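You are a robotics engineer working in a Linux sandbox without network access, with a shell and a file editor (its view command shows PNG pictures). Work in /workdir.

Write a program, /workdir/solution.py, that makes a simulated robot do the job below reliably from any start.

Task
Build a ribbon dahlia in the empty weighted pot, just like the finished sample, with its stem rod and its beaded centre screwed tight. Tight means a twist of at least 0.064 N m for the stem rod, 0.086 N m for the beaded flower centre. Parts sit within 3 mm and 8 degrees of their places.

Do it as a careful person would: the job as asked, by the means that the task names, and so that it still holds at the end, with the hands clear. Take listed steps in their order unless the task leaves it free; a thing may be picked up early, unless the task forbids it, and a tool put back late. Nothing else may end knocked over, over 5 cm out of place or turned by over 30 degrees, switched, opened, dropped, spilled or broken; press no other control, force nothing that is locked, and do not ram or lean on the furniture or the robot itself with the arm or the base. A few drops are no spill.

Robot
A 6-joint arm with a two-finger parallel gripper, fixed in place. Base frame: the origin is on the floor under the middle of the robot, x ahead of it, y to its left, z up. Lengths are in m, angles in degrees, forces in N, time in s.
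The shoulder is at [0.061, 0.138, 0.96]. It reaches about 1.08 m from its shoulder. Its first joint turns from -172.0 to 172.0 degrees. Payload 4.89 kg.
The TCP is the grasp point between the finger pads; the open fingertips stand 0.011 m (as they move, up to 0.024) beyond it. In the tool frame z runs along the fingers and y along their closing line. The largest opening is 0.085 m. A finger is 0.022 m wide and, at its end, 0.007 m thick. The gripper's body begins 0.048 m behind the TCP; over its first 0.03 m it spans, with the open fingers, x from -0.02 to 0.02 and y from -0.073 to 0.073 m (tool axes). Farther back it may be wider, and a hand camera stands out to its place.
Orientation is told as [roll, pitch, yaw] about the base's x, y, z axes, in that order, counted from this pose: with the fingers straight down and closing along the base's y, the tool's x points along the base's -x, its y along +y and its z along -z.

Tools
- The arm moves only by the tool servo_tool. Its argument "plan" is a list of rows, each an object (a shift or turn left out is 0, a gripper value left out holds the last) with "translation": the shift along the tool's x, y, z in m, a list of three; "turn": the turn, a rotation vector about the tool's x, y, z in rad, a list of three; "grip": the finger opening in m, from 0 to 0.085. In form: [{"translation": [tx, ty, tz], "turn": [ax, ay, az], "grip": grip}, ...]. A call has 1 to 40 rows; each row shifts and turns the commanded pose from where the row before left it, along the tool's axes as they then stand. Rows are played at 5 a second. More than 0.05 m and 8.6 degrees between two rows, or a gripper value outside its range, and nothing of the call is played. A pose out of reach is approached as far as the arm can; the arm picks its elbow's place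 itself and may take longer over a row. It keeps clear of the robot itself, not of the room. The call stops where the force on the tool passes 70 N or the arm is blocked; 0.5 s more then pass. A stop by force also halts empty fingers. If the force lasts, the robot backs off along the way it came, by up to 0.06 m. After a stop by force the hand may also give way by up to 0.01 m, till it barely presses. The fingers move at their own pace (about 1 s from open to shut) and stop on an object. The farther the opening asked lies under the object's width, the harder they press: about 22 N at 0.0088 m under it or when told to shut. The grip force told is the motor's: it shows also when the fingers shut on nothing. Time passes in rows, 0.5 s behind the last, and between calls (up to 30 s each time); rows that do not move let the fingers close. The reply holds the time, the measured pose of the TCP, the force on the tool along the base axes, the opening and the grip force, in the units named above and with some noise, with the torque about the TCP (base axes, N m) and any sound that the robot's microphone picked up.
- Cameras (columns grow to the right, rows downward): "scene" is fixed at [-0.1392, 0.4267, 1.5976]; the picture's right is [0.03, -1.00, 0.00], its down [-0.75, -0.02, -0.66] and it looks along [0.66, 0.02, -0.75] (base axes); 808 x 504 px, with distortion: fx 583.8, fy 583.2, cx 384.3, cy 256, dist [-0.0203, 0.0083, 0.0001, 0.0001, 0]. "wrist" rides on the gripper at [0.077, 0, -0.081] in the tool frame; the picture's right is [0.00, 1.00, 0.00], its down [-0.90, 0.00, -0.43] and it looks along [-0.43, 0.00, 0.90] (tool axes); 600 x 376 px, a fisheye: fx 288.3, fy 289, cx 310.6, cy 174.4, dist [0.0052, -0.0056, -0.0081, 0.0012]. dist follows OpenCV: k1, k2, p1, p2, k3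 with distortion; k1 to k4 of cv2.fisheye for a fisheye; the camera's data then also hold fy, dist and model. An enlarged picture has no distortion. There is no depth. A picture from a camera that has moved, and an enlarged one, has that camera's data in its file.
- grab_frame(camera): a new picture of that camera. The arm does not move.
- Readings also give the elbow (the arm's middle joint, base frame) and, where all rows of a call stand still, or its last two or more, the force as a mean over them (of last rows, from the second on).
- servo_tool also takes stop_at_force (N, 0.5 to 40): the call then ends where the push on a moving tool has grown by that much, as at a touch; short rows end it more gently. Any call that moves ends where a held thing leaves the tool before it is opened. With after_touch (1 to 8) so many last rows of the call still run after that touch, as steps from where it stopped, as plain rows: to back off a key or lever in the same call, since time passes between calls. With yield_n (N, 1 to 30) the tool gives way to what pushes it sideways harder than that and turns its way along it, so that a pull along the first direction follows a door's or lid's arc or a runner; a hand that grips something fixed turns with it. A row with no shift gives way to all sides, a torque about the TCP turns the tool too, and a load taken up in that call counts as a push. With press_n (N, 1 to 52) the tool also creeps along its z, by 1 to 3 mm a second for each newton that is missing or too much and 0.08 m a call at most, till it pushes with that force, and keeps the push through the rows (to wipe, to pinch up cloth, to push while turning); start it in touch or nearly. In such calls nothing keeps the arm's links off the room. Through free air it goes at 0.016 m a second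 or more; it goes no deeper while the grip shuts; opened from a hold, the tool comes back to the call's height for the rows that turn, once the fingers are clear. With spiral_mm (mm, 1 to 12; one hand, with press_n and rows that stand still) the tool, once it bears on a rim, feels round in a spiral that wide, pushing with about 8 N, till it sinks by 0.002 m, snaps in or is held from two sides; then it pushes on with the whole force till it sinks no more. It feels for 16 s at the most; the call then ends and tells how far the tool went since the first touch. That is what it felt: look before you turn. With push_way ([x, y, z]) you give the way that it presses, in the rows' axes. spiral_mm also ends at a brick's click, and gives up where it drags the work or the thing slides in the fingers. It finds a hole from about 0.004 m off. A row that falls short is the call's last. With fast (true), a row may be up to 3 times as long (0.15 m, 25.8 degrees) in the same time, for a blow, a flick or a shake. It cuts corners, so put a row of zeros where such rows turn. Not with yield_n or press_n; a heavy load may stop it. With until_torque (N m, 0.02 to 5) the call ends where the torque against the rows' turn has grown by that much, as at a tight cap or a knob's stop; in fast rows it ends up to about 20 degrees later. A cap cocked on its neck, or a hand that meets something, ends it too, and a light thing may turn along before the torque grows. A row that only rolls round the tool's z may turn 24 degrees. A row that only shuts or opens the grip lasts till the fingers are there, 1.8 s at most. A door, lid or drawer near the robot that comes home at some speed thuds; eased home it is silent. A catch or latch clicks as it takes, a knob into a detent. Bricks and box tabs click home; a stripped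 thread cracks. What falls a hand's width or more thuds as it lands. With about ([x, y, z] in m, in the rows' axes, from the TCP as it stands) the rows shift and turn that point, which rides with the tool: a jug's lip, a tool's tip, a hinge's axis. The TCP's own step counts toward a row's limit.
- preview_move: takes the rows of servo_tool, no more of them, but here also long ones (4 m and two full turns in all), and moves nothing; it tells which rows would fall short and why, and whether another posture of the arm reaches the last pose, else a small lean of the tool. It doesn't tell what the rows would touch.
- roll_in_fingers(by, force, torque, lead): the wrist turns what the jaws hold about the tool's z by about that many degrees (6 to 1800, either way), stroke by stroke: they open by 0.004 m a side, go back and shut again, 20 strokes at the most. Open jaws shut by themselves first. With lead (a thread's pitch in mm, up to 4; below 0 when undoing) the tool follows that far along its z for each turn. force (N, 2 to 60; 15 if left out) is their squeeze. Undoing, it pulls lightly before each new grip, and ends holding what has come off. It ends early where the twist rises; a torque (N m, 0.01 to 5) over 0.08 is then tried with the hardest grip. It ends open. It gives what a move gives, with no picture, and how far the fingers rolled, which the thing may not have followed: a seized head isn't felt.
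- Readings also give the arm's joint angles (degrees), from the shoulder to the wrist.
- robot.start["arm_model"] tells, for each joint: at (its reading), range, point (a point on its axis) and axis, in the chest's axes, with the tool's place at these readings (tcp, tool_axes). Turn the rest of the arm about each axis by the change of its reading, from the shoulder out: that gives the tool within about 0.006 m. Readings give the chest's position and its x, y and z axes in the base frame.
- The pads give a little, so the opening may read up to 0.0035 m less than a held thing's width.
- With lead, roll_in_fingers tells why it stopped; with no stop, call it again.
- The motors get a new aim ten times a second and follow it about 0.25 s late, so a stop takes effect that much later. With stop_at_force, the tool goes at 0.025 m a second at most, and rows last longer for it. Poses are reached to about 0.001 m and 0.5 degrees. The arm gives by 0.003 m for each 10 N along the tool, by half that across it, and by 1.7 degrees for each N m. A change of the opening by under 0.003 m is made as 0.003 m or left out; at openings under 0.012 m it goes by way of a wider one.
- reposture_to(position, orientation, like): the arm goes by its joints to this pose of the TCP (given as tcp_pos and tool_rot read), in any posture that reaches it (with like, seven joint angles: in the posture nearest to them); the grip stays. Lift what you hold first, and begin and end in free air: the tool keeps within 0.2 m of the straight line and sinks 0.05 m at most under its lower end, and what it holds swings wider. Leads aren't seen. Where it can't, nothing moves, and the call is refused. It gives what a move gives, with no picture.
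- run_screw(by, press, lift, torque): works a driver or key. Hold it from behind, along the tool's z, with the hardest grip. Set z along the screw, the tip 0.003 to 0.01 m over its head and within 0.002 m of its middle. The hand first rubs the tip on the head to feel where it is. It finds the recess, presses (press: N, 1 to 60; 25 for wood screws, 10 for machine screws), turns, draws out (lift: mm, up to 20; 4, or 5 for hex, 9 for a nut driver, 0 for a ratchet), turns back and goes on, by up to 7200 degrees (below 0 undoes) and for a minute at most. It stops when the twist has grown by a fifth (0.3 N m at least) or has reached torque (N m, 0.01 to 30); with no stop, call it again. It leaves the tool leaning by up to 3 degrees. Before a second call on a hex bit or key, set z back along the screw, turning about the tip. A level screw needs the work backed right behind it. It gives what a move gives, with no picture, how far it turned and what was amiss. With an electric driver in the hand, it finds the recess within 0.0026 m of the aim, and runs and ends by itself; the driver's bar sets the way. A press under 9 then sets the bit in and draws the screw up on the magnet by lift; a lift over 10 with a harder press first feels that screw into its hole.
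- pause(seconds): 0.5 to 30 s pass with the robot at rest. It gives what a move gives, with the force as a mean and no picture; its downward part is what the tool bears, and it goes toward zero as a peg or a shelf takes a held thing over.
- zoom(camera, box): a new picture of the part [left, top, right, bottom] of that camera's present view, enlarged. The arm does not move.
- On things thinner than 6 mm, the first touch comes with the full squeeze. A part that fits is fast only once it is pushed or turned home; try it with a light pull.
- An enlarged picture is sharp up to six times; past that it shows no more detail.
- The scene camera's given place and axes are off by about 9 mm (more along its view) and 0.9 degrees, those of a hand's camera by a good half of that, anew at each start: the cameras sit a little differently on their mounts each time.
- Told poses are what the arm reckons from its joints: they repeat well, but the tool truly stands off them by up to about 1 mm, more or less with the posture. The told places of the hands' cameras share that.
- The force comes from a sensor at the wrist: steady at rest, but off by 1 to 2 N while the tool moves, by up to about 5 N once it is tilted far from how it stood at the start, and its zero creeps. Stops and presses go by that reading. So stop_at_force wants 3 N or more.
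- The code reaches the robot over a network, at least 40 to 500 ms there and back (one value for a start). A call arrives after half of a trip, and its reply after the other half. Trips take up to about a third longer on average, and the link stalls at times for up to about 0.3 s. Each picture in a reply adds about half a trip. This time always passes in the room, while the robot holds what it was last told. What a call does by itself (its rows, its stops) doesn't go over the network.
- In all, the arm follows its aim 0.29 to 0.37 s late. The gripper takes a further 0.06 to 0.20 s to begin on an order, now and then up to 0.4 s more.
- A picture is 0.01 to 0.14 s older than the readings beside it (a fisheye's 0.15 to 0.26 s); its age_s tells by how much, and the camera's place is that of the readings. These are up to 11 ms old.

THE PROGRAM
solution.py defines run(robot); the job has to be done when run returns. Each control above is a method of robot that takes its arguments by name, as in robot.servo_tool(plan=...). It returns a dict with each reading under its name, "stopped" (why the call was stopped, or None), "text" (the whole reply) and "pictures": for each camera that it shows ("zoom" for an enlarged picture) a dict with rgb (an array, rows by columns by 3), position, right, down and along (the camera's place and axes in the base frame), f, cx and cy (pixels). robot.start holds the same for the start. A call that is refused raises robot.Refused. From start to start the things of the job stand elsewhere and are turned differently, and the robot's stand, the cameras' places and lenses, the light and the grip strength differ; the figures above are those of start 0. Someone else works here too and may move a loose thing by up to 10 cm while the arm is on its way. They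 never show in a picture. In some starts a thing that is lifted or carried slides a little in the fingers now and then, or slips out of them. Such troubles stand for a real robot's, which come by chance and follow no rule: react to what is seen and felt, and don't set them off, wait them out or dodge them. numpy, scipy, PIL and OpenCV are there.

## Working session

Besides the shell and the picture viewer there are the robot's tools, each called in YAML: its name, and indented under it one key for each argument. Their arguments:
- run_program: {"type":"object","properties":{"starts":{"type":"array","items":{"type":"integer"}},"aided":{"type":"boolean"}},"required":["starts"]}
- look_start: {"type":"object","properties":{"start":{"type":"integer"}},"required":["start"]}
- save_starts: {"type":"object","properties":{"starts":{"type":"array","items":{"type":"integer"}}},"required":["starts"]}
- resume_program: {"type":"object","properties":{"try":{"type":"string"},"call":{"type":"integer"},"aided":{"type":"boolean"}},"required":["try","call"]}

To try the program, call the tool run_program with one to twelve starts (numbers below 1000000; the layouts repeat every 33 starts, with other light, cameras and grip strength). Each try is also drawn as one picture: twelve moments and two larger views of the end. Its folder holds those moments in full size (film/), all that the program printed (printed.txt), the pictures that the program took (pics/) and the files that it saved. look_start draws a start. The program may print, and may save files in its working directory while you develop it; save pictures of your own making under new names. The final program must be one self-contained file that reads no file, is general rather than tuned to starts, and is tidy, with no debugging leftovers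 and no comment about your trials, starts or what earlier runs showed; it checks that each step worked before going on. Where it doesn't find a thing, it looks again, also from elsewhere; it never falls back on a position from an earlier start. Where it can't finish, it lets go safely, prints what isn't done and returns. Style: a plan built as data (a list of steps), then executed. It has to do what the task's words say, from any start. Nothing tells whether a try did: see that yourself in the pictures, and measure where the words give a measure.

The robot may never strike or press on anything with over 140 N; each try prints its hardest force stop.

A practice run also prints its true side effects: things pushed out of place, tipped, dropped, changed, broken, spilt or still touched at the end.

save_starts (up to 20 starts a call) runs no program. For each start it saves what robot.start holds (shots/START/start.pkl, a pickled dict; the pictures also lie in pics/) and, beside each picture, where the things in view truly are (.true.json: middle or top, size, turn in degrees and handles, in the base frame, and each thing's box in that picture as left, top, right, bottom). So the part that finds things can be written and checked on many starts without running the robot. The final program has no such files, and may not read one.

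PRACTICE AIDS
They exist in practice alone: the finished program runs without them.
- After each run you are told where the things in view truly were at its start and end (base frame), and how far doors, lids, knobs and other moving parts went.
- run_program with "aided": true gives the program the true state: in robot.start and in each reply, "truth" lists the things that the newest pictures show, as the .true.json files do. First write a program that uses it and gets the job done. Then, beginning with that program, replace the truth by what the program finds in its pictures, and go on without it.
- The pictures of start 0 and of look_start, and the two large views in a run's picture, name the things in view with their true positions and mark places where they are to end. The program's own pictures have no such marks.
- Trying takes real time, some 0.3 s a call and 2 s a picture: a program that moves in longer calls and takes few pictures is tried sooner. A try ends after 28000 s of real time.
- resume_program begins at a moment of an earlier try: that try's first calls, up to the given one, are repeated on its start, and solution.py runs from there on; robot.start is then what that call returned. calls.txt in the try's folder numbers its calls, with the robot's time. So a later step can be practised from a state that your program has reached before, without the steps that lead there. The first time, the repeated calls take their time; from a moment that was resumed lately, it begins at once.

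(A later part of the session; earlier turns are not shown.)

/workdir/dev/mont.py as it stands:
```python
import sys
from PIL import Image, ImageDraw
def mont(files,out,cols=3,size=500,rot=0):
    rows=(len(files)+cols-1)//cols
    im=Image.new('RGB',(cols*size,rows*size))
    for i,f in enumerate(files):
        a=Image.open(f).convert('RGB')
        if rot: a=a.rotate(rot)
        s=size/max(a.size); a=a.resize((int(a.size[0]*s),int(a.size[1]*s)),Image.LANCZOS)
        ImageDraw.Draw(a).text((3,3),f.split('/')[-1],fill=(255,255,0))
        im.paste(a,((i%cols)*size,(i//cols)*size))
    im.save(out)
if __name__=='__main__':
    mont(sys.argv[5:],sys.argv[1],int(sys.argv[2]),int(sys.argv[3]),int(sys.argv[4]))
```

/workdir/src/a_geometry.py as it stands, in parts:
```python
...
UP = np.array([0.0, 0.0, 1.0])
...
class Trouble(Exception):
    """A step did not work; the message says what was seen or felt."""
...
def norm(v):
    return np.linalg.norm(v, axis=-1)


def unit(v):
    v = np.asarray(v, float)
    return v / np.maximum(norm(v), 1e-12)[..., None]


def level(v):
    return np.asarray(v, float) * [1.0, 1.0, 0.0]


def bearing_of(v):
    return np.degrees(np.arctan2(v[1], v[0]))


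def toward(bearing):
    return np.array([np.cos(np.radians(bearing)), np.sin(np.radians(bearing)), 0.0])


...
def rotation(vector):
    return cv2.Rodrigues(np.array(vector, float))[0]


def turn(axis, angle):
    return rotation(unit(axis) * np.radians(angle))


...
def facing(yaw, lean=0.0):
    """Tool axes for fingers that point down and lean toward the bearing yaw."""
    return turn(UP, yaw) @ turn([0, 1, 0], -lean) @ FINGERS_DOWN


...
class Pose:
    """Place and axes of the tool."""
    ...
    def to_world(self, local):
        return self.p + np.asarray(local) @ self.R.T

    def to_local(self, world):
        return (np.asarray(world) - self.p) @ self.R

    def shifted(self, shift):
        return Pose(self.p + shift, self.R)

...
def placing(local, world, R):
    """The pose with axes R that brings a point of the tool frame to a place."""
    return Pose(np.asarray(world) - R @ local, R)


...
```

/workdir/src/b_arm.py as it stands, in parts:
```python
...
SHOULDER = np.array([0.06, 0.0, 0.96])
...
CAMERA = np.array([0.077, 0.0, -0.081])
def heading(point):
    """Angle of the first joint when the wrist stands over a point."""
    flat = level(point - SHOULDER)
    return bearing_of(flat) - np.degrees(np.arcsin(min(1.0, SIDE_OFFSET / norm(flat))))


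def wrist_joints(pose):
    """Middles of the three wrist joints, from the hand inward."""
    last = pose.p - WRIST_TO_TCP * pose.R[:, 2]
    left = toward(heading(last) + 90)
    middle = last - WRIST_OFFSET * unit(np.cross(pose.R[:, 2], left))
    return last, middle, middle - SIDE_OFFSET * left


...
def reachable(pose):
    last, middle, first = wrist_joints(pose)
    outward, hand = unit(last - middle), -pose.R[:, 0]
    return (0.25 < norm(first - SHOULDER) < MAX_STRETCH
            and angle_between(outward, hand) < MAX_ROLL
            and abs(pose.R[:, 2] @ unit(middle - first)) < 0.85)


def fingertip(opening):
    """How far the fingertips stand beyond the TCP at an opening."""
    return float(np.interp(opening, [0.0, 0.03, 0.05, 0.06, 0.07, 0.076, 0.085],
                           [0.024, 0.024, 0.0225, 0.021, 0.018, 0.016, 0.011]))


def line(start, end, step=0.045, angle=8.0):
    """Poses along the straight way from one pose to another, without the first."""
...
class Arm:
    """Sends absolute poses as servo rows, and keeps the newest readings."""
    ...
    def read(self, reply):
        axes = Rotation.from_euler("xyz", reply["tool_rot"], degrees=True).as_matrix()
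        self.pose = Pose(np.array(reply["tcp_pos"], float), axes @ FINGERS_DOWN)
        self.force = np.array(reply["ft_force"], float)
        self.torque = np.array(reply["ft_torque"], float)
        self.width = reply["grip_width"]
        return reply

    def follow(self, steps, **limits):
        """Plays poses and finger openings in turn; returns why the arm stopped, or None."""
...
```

View /workdir/view/a.png

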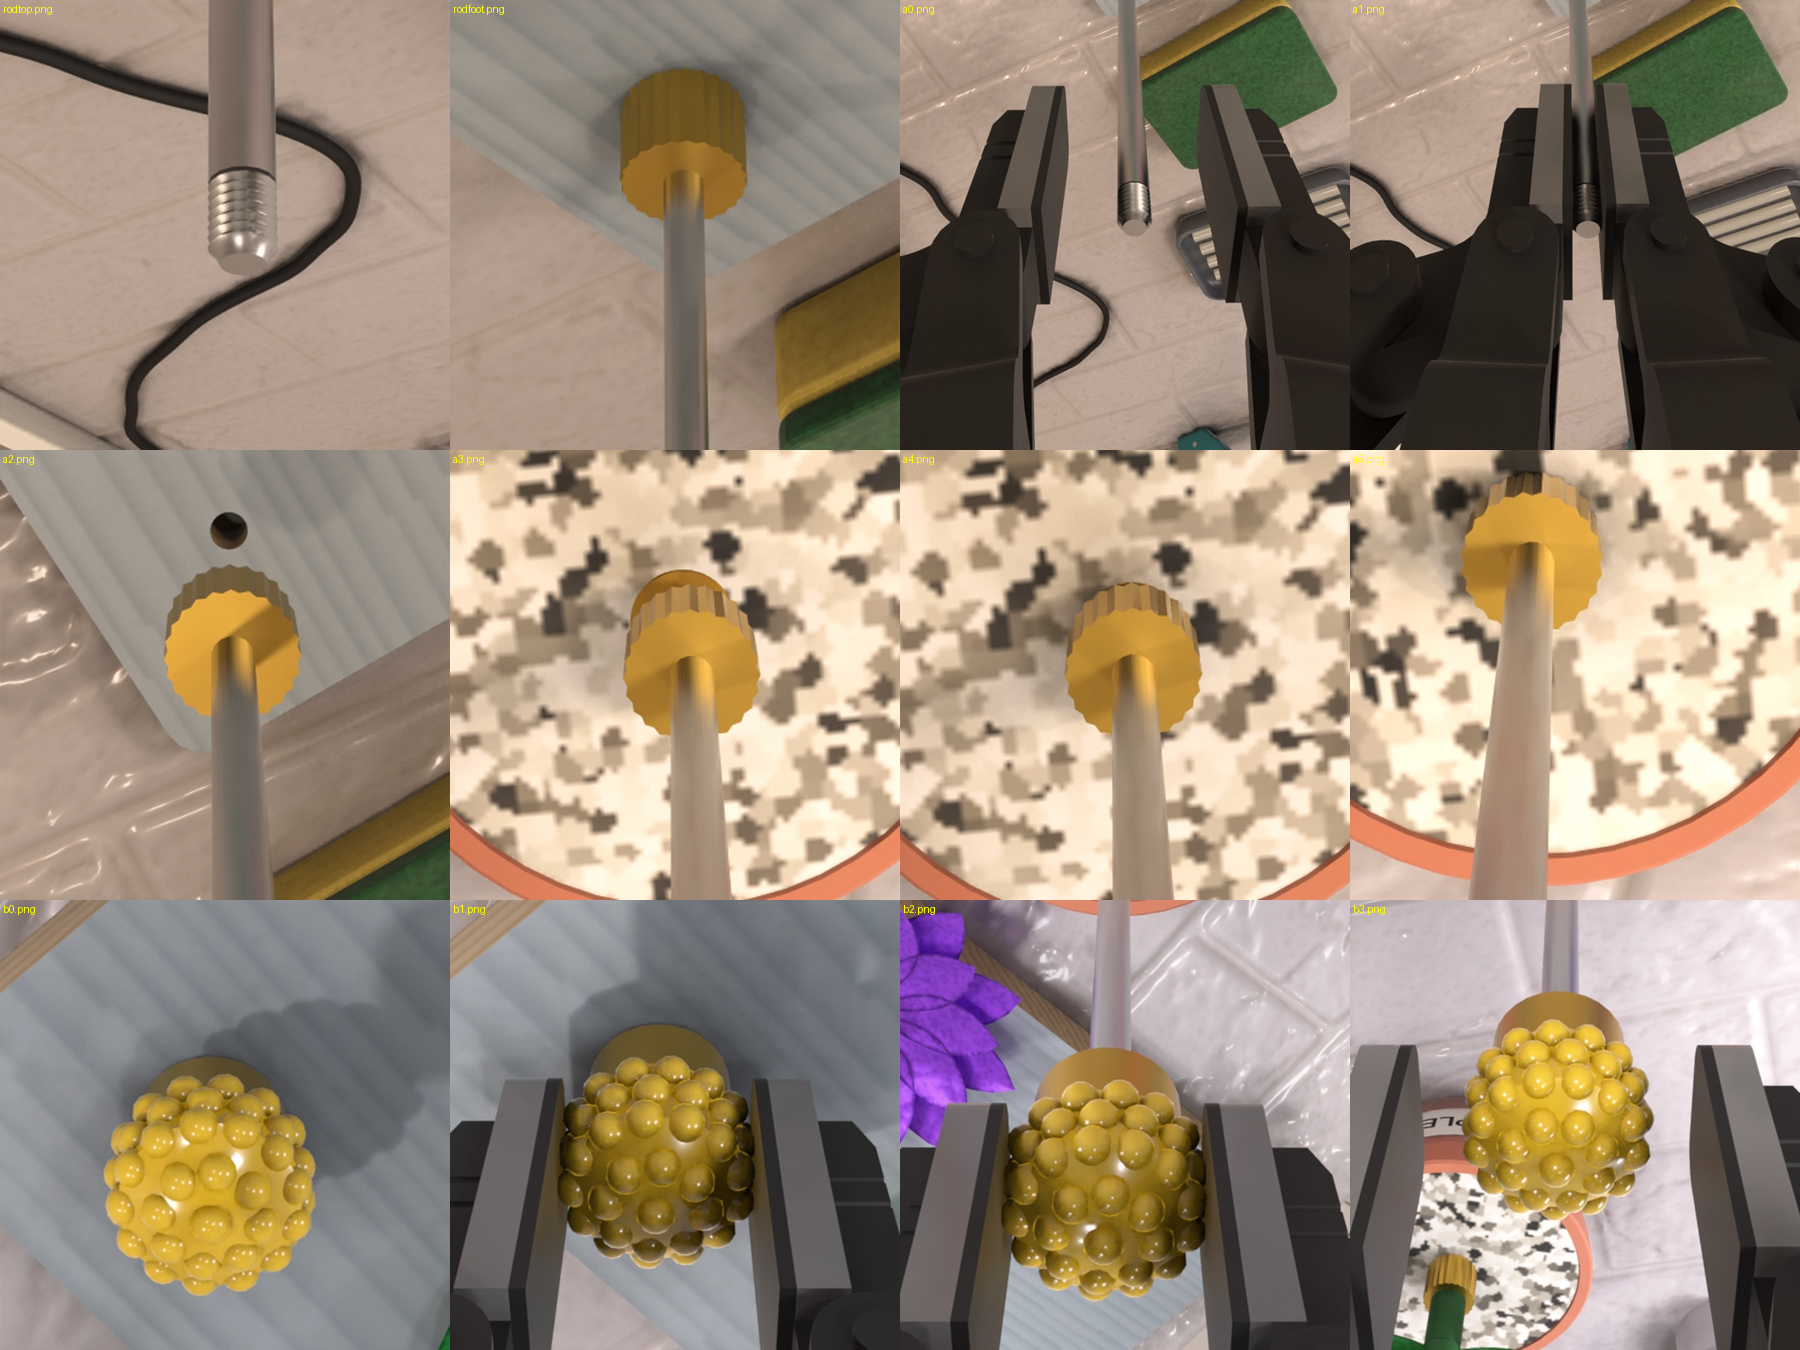

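```bash
cd /workdir; cat > src/c_camera.py <<'E'

# --------------------------------------------------------------------------- pictures

class View:
    """A picture and its camera. A mount (shift and turn, tool axes) corrects the told camera."""

    def __init__(self, picture, tool=None, mount=None):
        self.picture, self.tool = picture, tool
        self.rgb = picture["rgb"]
        self.eye = np.array(picture["position"], float)
        self.axes = np.stack([picture["right"], picture["down"], picture["along"]], axis=1)
        self.focal = np.array([picture["f"], picture.get("fy", picture["f"])])
        self.middle = np.array([picture["cx"], picture["cy"]])
        if mount is not None:
            self.eye = self.eye + tool.R @ mount[:3]
            self.axes = rotation(tool.R @ mount[3:]) @ self.axes

    def pixels(self, points):
        local = (np.asarray(points) - self.eye) @ self.axes
        flat, depth = local[..., :2], local[..., 2:]
        if self.picture.get("model") == "fisheye":
            radius = np.maximum(norm(flat), 1e-9)[..., None]
            angle = np.arctan2(radius, depth)
            bend = np.polyval([*self.picture["dist"][::-1], 1.0], angle ** 2)
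            flat = flat / radius * angle * bend
        else:
            flat = flat / np.maximum(depth, 1e-6)
        return self.middle + self.focal * flat

    def ray(self, pixel):
        """Direction through a pixel of a picture without distortion."""
        return unit(self.axes @ [*((pixel - self.middle) / self.focal), 1.0])

    def scale(self, point):
        """Pixels per metre at a point."""
        return self.focal[0] / norm(point - self.eye)

    def inside(self, pixels):
        return np.all((pixels >= 1) & (pixels <= np.array(self.rgb.shape[1::-1]) - 2), axis=-1)


def sample(image, pixels):
    return cv2.remap(image, pixels.astype(np.float32), None, cv2.INTER_LINEAR,
                     borderMode=cv2.BORDER_REPLICATE)


class HandCamera:
    """Takes pictures with the wrist camera, corrected by its measured mount."""

    def __init__(self, robot, arm):
        self.robot, self.arm = robot, arm
        self.mount = np.zeros(6)
        self.wide()

    def wide(self):
        reply = self.arm.read(self.robot.grab_frame(camera="wrist"))
        self.newest = View(reply["pictures"]["wrist"], self.arm.pose, self.mount)
        return self.newest

    def zoom(self, box):
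        reply = self.arm.read(self.robot.zoom(camera="wrist", box=[float(b) for b in box]))
        return View(reply["pictures"]["zoom"], self.arm.pose, self.mount)

    def close_up(self, points, margin):
        """An enlarged picture that holds the points and a margin round them."""
        points = self.newest.tool.to_world(self.arm.pose.to_local(np.atleast_2d(points)))
        pixels = self.newest.pixels(points)
        size = np.array(self.newest.rgb.shape[1::-1])
        room = np.array([[margin * self.newest.scale(point)] for point in points])
        low, high = (pixels - room).min(axis=0), (pixels + room).max(axis=0)
        half = np.clip((high - low).max() / 2, 45, size[1] / 2)
        middle = np.clip((low + high) / 2, half, size - half)
        return self.zoom([*(middle - half), *(middle + half)])

E
cat > src/f_travel.py <<'E'

# --------------------------------------------------------------------------- keeping clear

def body_balls(pose, opening):
    """Balls (middles and radii) that cover the hand, its camera and the wrist."""
    half = opening / 2
    balls = [(0, 0, -0.07, 0.035), (0, 0, -0.11, 0.044), (0, 0, -0.17, 0.045),
             (CAMERA[0], 0, CAMERA[2] - 0.012, 0.028)]
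    for side in (-1, 1):
        balls += [(0, side * (half + 0.002), fingertip(opening) - 0.012, 0.012),
                  (0, side * (half + 0.012), -0.02, 0.018),
                  (0, side * (0.043 + 0.12 * opening), -0.055, 0.021)]
    balls = np.array(balls)
    last, middle, first = wrist_joints(pose)
    wrist = [last, middle, (middle + first) / 2, first, first + 0.2 * (first - middle),
             first + 0.08 * unit(SHOULDER - first), first + 0.16 * unit(SHOULDER - first)]
    return (np.vstack([pose.to_world(balls[:, :3]), wrist]),
            np.concatenate([balls[:, 3], [0.046] * len(wrist)]))


class Space:
    """What stands on the bench, as upright cylinders, and ways between them."""

    def __init__(self, arm, floor):
        self.arm, self.floor = arm, floor
        self.things = {}
        self.load = np.zeros((0, 3))

    def put(self, name, point, radius, top, bottom=0.0):
        self.things[name] = (point[0], point[1], radius, bottom, top)

    def clearance(self, pose, opening, but=(), load=None):
        middles, radii = body_balls(pose, opening)
        load = self.load if load is None else load
        middles = np.vstack([middles, pose.to_world(load)])
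        radii = np.concatenate([radii, np.zeros(len(load))])
        gaps = middles[:, 2] - (-np.inf if "floor" in but else self.floor)
        for name, (x, y, radius, bottom, top) in self.things.items():
            if name not in but:
                aside = np.maximum(np.hypot(middles[:, 0] - x, middles[:, 1] - y) - radius, 0)
                above = np.maximum(np.maximum(middles[:, 2] - top, bottom - middles[:, 2]), 0)
                gaps = np.minimum(gaps, np.hypot(aside, above))
        return float((gaps - radii).min())

    def best(self, choices, opening, room=0.012):
        """The first of some poses that the arm reaches with room to spare."""
        for pose in choices:
            if reachable(pose) and self.clearance(pose, opening) > room:
                return pose
        raise Trouble("the arm cannot get there")

    def shortfall(self, way, opening):
        """By how much a way comes nearer to things than it should."""
        ends = [(pose.p, min(self.clearance(pose, opening), 0.025)) for pose in (way[0], way[-1])]
        worst = 0.0
        for start, end in zip(way, way[1:]):
            for pose in line(start, end, step=0.015, angle=10.0)[:-1]:
                if not reachable(pose):
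                    return np.inf
                wanted = min([0.025] + [gap - 0.003 + 0.15 * norm(pose.p - p) for p, gap in ends])
                worst = max(worst, wanted - self.clearance(pose, opening))
        return worst

    def ways(self, start, goal):
        """Ways from one pose to another, the shortest first."""
        def raised(pose, height, inward):
            back = -unit(level(pose.p - SHOULDER))
            via = Pose(level(pose.p) + max(height, pose.p[2]) * UP + inward * back, pose.R)
            for _ in range(30):
                if reachable(via):
                    break
                via = via.shifted(0.01 * back)
            return via

        ways = [[start, goal]]
        low, high = sorted((start.p[2], goal.p[2]))
        heights = [low + 0.05, high, high + 0.04, high + 0.1, self.floor + 0.3, self.floor + 0.4]
        for height, inward in product(heights, (0.0, 0.08, 0.2)):
            first, second = raised(start, height, inward), raised(goal, height, inward)
            middle = line(first, second, step=0.01)
            middle = middle[len(middle) // 2]
            ways += [[start, first, goal], [start, second, goal], [start, middle, goal],
                     [start, first, second, goal]]
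        return sorted(ways, key=lambda way: sum(norm(b.p - a.p) for a, b in zip(way, way[1:])))

    def travel(self, goal, opening=None, step=0.04):
        """Goes to a pose by the shortest way that keeps clear; returns why it stopped, or None."""
        arm = self.arm
        widest = arm.width if opening is None else max(arm.width, opening)
        tried = []
        for way in self.ways(arm.aim, goal):
            tried.append((self.shortfall(way, widest), way))
            if tried[-1][0] <= 0:
                break
        short, way = min(tried, key=lambda entry: entry[0])
        if short > 0.015:
            raise Trouble("no clear way leads there")
        steps = [] if opening is None or opening == arm.opening else [opening]
        for start, end in zip(way, way[1:]):
            steps += line(start, end, step)
        return arm.follow(steps + [goal, goal])


def viewpoints(target, distance, turned=0.0):
    """Poses that have the target ahead of the fingers, the most upright first."""
    outward = heading(target)
    for lean, more in product((0, 5, 10, 15, 20, 26, 32), (0.0, 0.03)):
        R = turn(toward(outward + 90), -lean) @ facing(outward + turned)
        yield placing([0, 0, distance + more], target, R)

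E
cat > dev/h_collect.py <<'E'

import pickle, json
def keep(store, tag, v): store.append((tag, {k:x for k,x in v.picture.items()}, v.tool.p, v.tool.R))
def run(robot):
    arm=Arm(robot); cam=HandCamera(robot,arm); sp=Space(arm,0.779); S=[]; T={}
    class Spy:
        def __getattr__(s,n):
            def f(**k):
                o=getattr(robot,n)(**k)
                for t in o.get('truth') or []: T[(t['name'],round(t['centre'][0],2),round(t['centre'][1],2))]=t
                return o
            return f
    cam.robot=Spy()
    bs=[44+d for d in (-36,-12,12,36)]
    if bearing_of(arm.pose.p)>44: bs=bs[::-1]
    for b in bs:
        p=level(SHOULDER)+0.6*toward(b)+1.24*UP
        sp.travel(Pose(p,facing(b,6)),0.085)
        keep(S,'wide',cam.wide()); keep(S,'survey',cam.zoom([150,0,470,240]))
    things=list(T.values()); pot=np.array([t for t in things if t['name']=='weighted pot'][0]['centre'])+0.026*UP
    sp.put('sample',pot+0.25*toward(30),0.14,1.01); sp.put('pot',pot,0.055,0.812)
    rod=[t for t in things if t['name']=='stem rod'][0]; sp.put('rod',rod['centre'],0.01,0.955)
    for i,t in enumerate(things):
        if t['name'] not in('stem rod','weighted pot','stem parts board'): sp.put(i,t['centre'],t['size'][0]/2,t['foot_top_z'][1])
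    h=heading(pot)
    for turned,lean,side,loc in [(0,0,0,(0,0,0.16)),(-110,0,0,(0,0,0.06)),(-55,0,0,(0,0.04,0.13)),(0,0,0,(0,0,0.05)),(55,0,0,(0,-0.04,0.13)),(110,0,0,(0,0,0.06)),(0,28,0,(0,0,0.09)),(0,5,22,(0,0,0.09)),(0,5,-22,(0,0,0.09))]:
        ch=[placing(np.array(loc),pot,turn(toward(h),side)@turn(toward(h+90),-lean-e)@facing(h+turned)) for e in (0,5,10,15)]
        try: sp.travel(sp.best(ch,0.085,0.003))
        except Trouble as e: print('calib',turned,lean,side,e); continue
        keep(S,'calib',cam.close_up(pot,0.035))
    keep(S,'potwide',cam.wide())
    things.sort(key=lambda t:bearing_of(t['centre']))
    for t in things:
        if t['name'] in('weighted pot','stem parts board'): continue
        P=np.array(t['centre']); pts=P+0.006*UP; d=0.08; m=0.03
        if t['name']=='stem rod': pts=[P+0.092*UP,P-0.075*UP]; P=P+0.092*UP; d=0.05; m=0.02
        for k,turned in enumerate((-35,35)):
            try: sp.travel(sp.best(viewpoints(P,d,turned),0.085))
            except Trouble as e: print(t['name'],e); continue
            if k==0: keep(S,('near',t['name'],t['centre']),cam.wide())
            keep(S,('part',t['name'],t['centre']),cam.close_up(pts,m))
    pickle.dump((S,things,robot.start['pictures']),open('data.pkl','wb'))
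    print('done',arm.robot.pause(seconds=0.5)['time'])
E
cat src/a_geometry.py src/b_arm.py src/c_camera.py src/f_travel.py dev/h_collect.py > solution.py
```

```text
(no output)
```

run_program:
  starts: [17]
  aided: true

```text
start 17: the program crashed; ended at 0 s after 1 calls; force stops 0; side effects: none; picture: runs/014_start17/film.png
truly, at the start (base frame, m): weighted pot middle [0.65, 0.577, 0.786], turned -56.0 degrees; stem sleeve middle [0.667, 0.425, 0.789], turned -44.0 degrees; leaf collar middle [0.759, 0.319, 0.785], turned -44.0 degrees; stem sleeve middle [0.702, 0.39, 0.789], turned -44.0 degrees; leaf collar middle [0.835, 0.312, 0.785], turned -44.0 degrees; calyx middle [0.34, 0.647, 0.769], turned 18.0 degrees; largest petal ring middle [0.334, 0.896, 0.781], turned 132.0 degrees; large petal ring middle [0.434, 0.781, 0.787], turned 131.0 degrees; medium petal ring middle [0.752, 0.475, 0.789], turned -44.0 degrees; small petal ring middle [0.844, 0.399, 0.79], turned -44.0 degrees; smallest petal ring middle [0.281, 0.727, 0.777], turned 174.0 degrees; stem rod middle [0.926, 0.333, 0.862], turned -44.0 degrees; beaded flower centre middle [0.838, 0.243, 0.792], turned -44.0 degrees
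truly, at the end (base frame, m): weighted pot middle [0.65, 0.577, 0.786], turned -56.0 degrees; stem sleeve middle [0.667, 0.425, 0.789], turned -44.0 degrees; leaf collar middle [0.759, 0.319, 0.785], turned -44.0 degrees; stem sleeve middle [0.702, 0.39, 0.789], turned -44.0 degrees; leaf collar middle [0.835, 0.312, 0.785], turned -44.0 degrees; calyx middle [0.34, 0.647, 0.769], turned 18.0 degrees; largest petal ring middle [0.334, 0.896, 0.781], turned 132.0 degrees; large petal ring middle [0.434, 0.781, 0.787], turned 131.0 degrees; medium petal ring middle [0.752, 0.475, 0.789], turned -44.0 degrees; small petal ring middle [0.844, 0.399, 0.79], turned -44.0 degrees; smallest petal ring middle [0.281, 0.727, 0.777], turned 174.0 degrees; stem rod middle [0.926, 0.333, 0.862], turned -44.0 degrees; beaded flower centre middle [0.838, 0.243, 0.792], turned -44.0 degrees
Traceback (most recent call last):
  File "solution.py", line 428, in run
    arm=Arm(robot); cam=HandCamera(robot,arm); sp=Space(arm,0.779); S=[]; T={}
                        ~~~~~~~~~~^^^^^^^^^^^
  File "solution.py", line 292, in __init__
    self.wide()
    ~~~~~~~~~^^
  File "solution.py", line 295, in wide
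    reply = self.arm.read(self.robot.grab_frame(camera="wrist"))
  File "solution.py", line 191, in read
    axes = Rotation.from_euler("xyz", reply["tool_rot"], degrees=True).as_matrix()
                                      ~~~~~^^^^^^^^^^^^
KeyError: 'tool_rot'
```

```bash
cd /workdir; sed -i 's/reply = self.arm.read(self.robot.grab_frame(camera="wrist"))/reply = self.robot.grab_frame(camera="wrist")/; s/reply = self.arm.read(self.robot.zoom(camera="wrist", box=\[float(b) for b in box\]))/reply = self.robot.zoom(camera="wrist", box=[float(b) for b in box])/' src/c_camera.py; cat src/a_geometry.py src/b_arm.py src/c_camera.py src/f_travel.py dev/h_collect.py > solution.py
```

```text
(no output)
```

run_program:
  starts: [17]
  aided: true

```text
start 17: the program ran to its end; ended at 118 s after 93 calls; force stops 0; side effects: none; picture: runs/015_start17/film.png
truly, at the start (base frame, m): weighted pot middle [0.65, 0.577, 0.786], turned -56.0 degrees; stem sleeve middle [0.667, 0.425, 0.789], turned -44.0 degrees; leaf collar middle [0.759, 0.319, 0.785], turned -44.0 degrees; stem sleeve middle [0.702, 0.39, 0.789], turned -44.0 degrees; leaf collar middle [0.835, 0.312, 0.785], turned -44.0 degrees; calyx middle [0.34, 0.647, 0.769], turned 18.0 degrees; largest petal ring middle [0.334, 0.896, 0.781], turned 132.0 degrees; large petal ring middle [0.434, 0.781, 0.787], turned 131.0 degrees; medium petal ring middle [0.752, 0.475, 0.789], turned -44.0 degrees; small petal ring middle [0.844, 0.399, 0.79], turned -44.0 degrees; smallest petal ring middle [0.281, 0.727, 0.777], turned 174.0 degrees; stem rod middle [0.926, 0.333, 0.862], turned -44.0 degrees; beaded flower centre middle [0.838, 0.243, 0.792], turned -44.0 degrees
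truly, at the end (base frame, m): weighted pot middle [0.65, 0.577, 0.786], turned -56.0 degrees; stem sleeve middle [0.667, 0.425, 0.789], turned -44.0 degrees; leaf collar middle [0.759, 0.319, 0.785], turned -44.0 degrees; stem sleeve middle [0.702, 0.39, 0.789], turned -44.0 degrees; leaf collar middle [0.835, 0.312, 0.785], turned -44.0 degrees; largest petal ring middle [0.334, 0.896, 0.781], turned 132.0 degrees; large petal ring middle [0.434, 0.781, 0.787], turned 131.0 degrees; medium petal ring middle [0.752, 0.475, 0.789], turned -44.0 degrees; small petal ring middle [0.844, 0.399, 0.79], turned -44.0 degrees; smallest petal ring middle [0.281, 0.727, 0.777], turned 174.0 degrees; stem rod middle [0.926, 0.333, 0.862], turned -44.0 degrees; beaded flower centre middle [0.838, 0.243, 0.792], turned -44.0 degrees; flower heart middle [0.422, 0.958, 0.766], turned 38.0 degrees; petal board middle [0.41, 0.743, 0.769], turned -50.0 degrees; flower heart middle [0.472, 0.964, 0.766], turned 45.0 degrees; ribbon offcut middle [0.436, 1.064, 0.761], its own corners [[0.426, 1.079, 0.762], [0.423, 1.064, 0.762], [0.446, 1.053, 0.761], [0.448, 1.059, 0.761]], 100% lying open
done 117.9
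```

```bash
cd /workdir; python dev/mont.py view/a.png 4 480 0 $(ls runs/015_start17/pics/*.png | sed -n '4,11p');  python dev/mont.py view/b.png 7 270 0 $(ls runs/015_start17/pics/*zoom.png | sed -n '5,50p')
```

```text
(no output)
```

View /workdir/view/a.png

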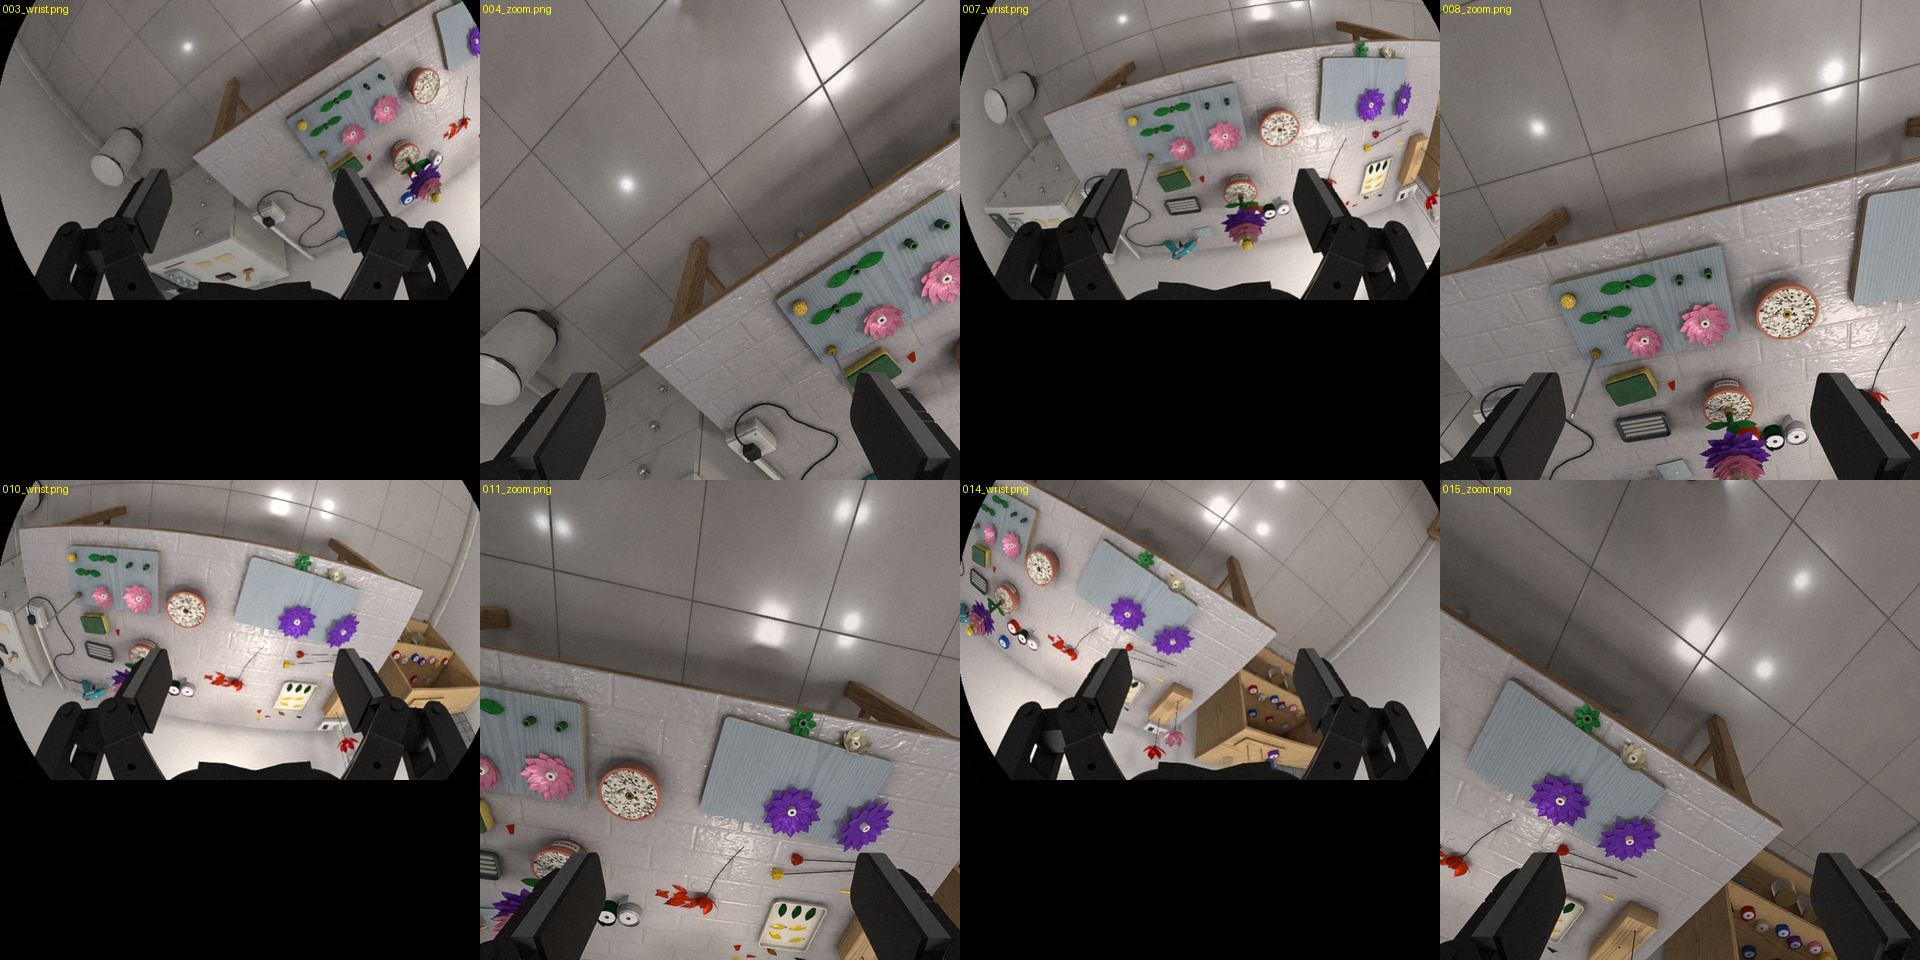

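View /workdir/view/b.png

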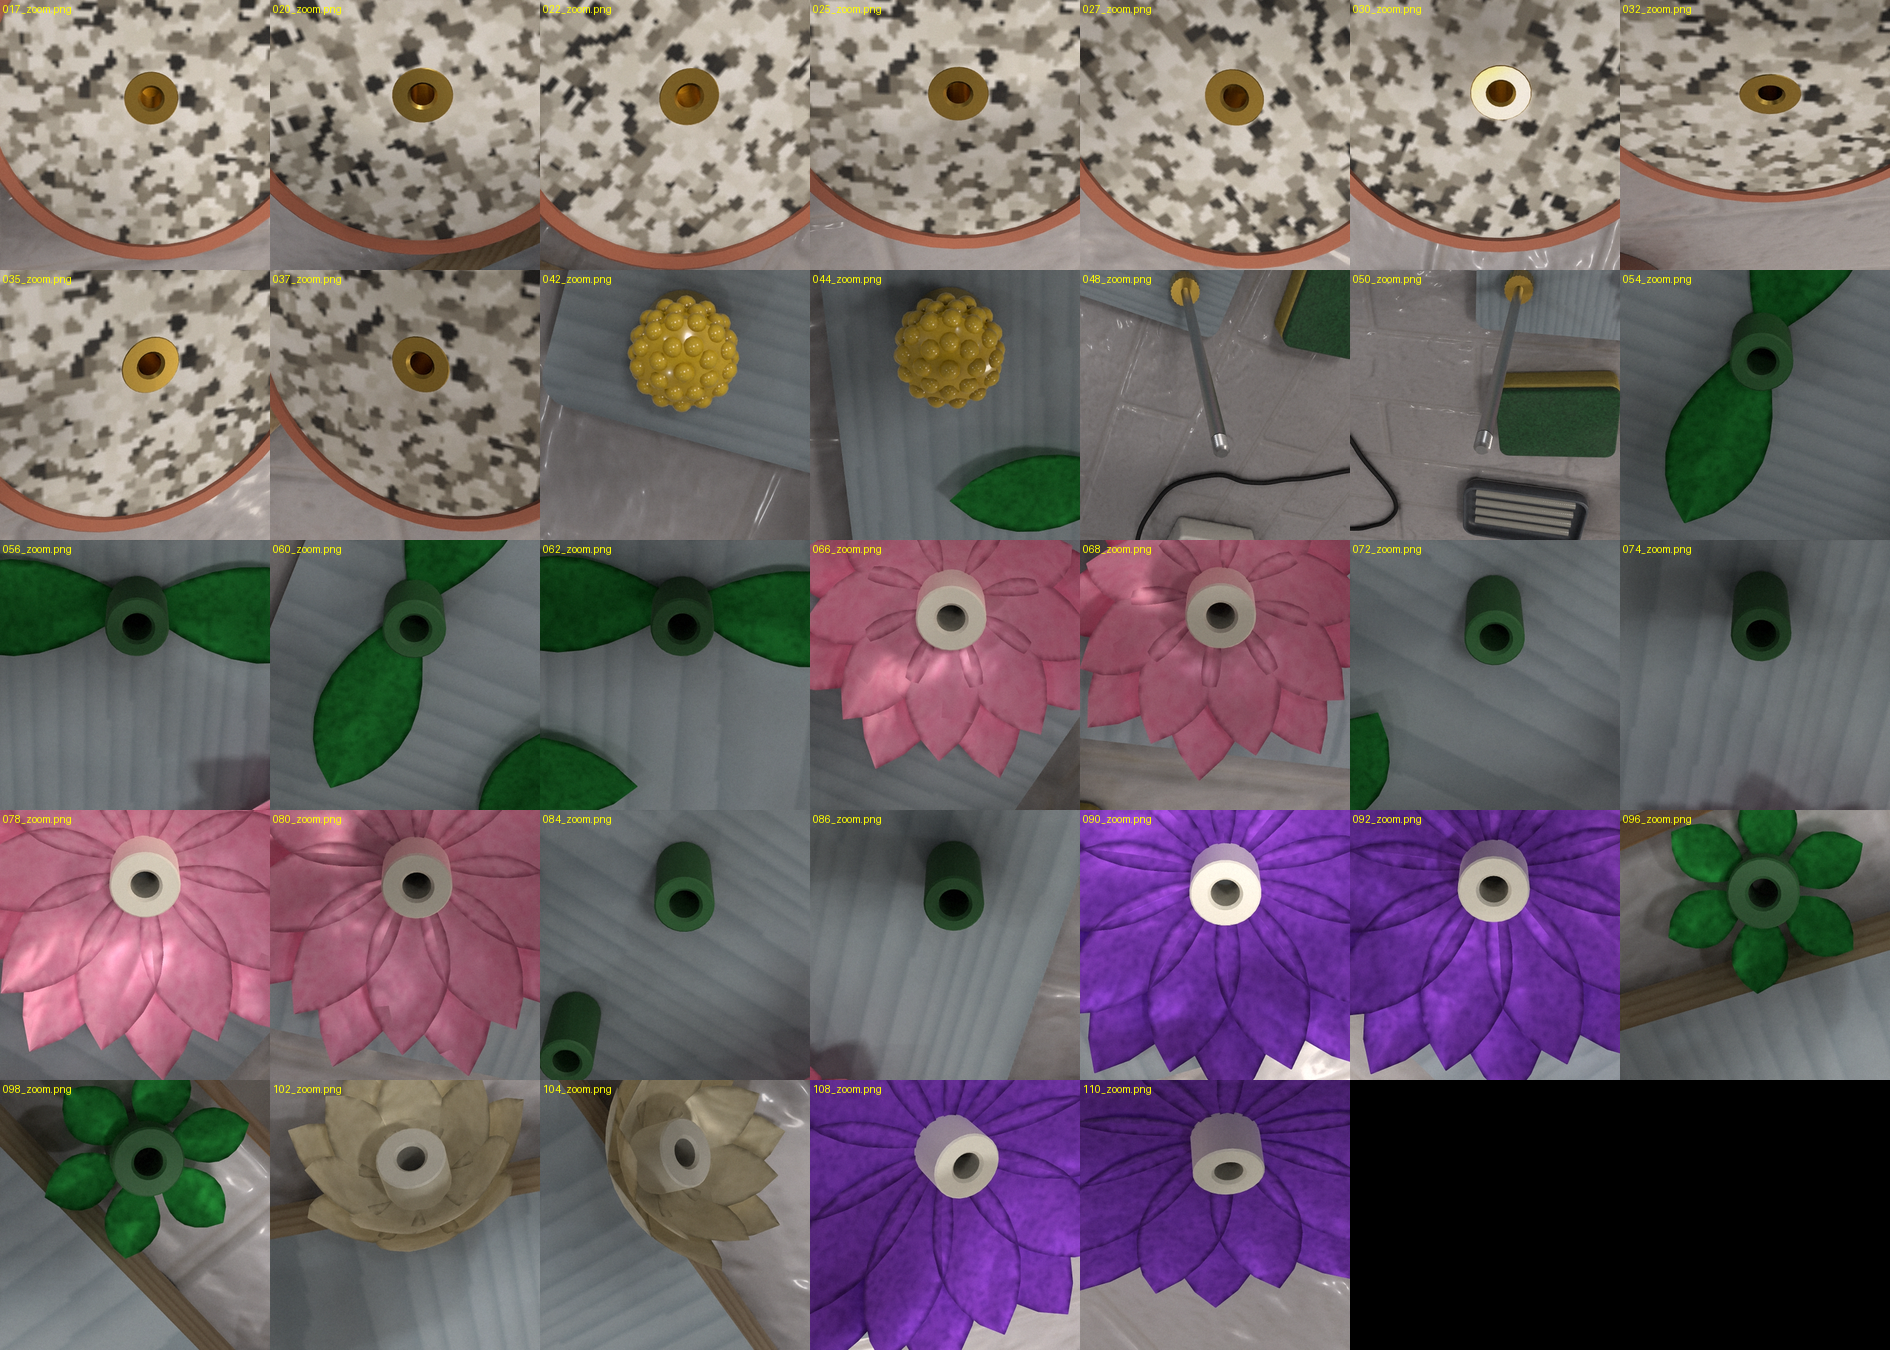

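```bash
cd /workdir; sed -i "s/0.6\*toward(b)+1.24\*UP/0.63*toward(b)+1.23*UP/; s/cam.zoom(\[150,0,470,240\])/cam.zoom([170,0,450,280])/; s/        keep(S,'calib',cam.close_up(pot,0.035))/        keep(S,'calib',cam.close_up(pot,0.035))\n        if (turned,lean,loc[2])==(0,0,0.16): keep(S,'sample',cam.zoom([170,96,450,376]))/" dev/h_collect.py; cat src/a_geometry.py src/b_arm.py src/c_camera.py src/f_travel.py dev/h_collect.py > solution.py
```

```text
(no output)
```

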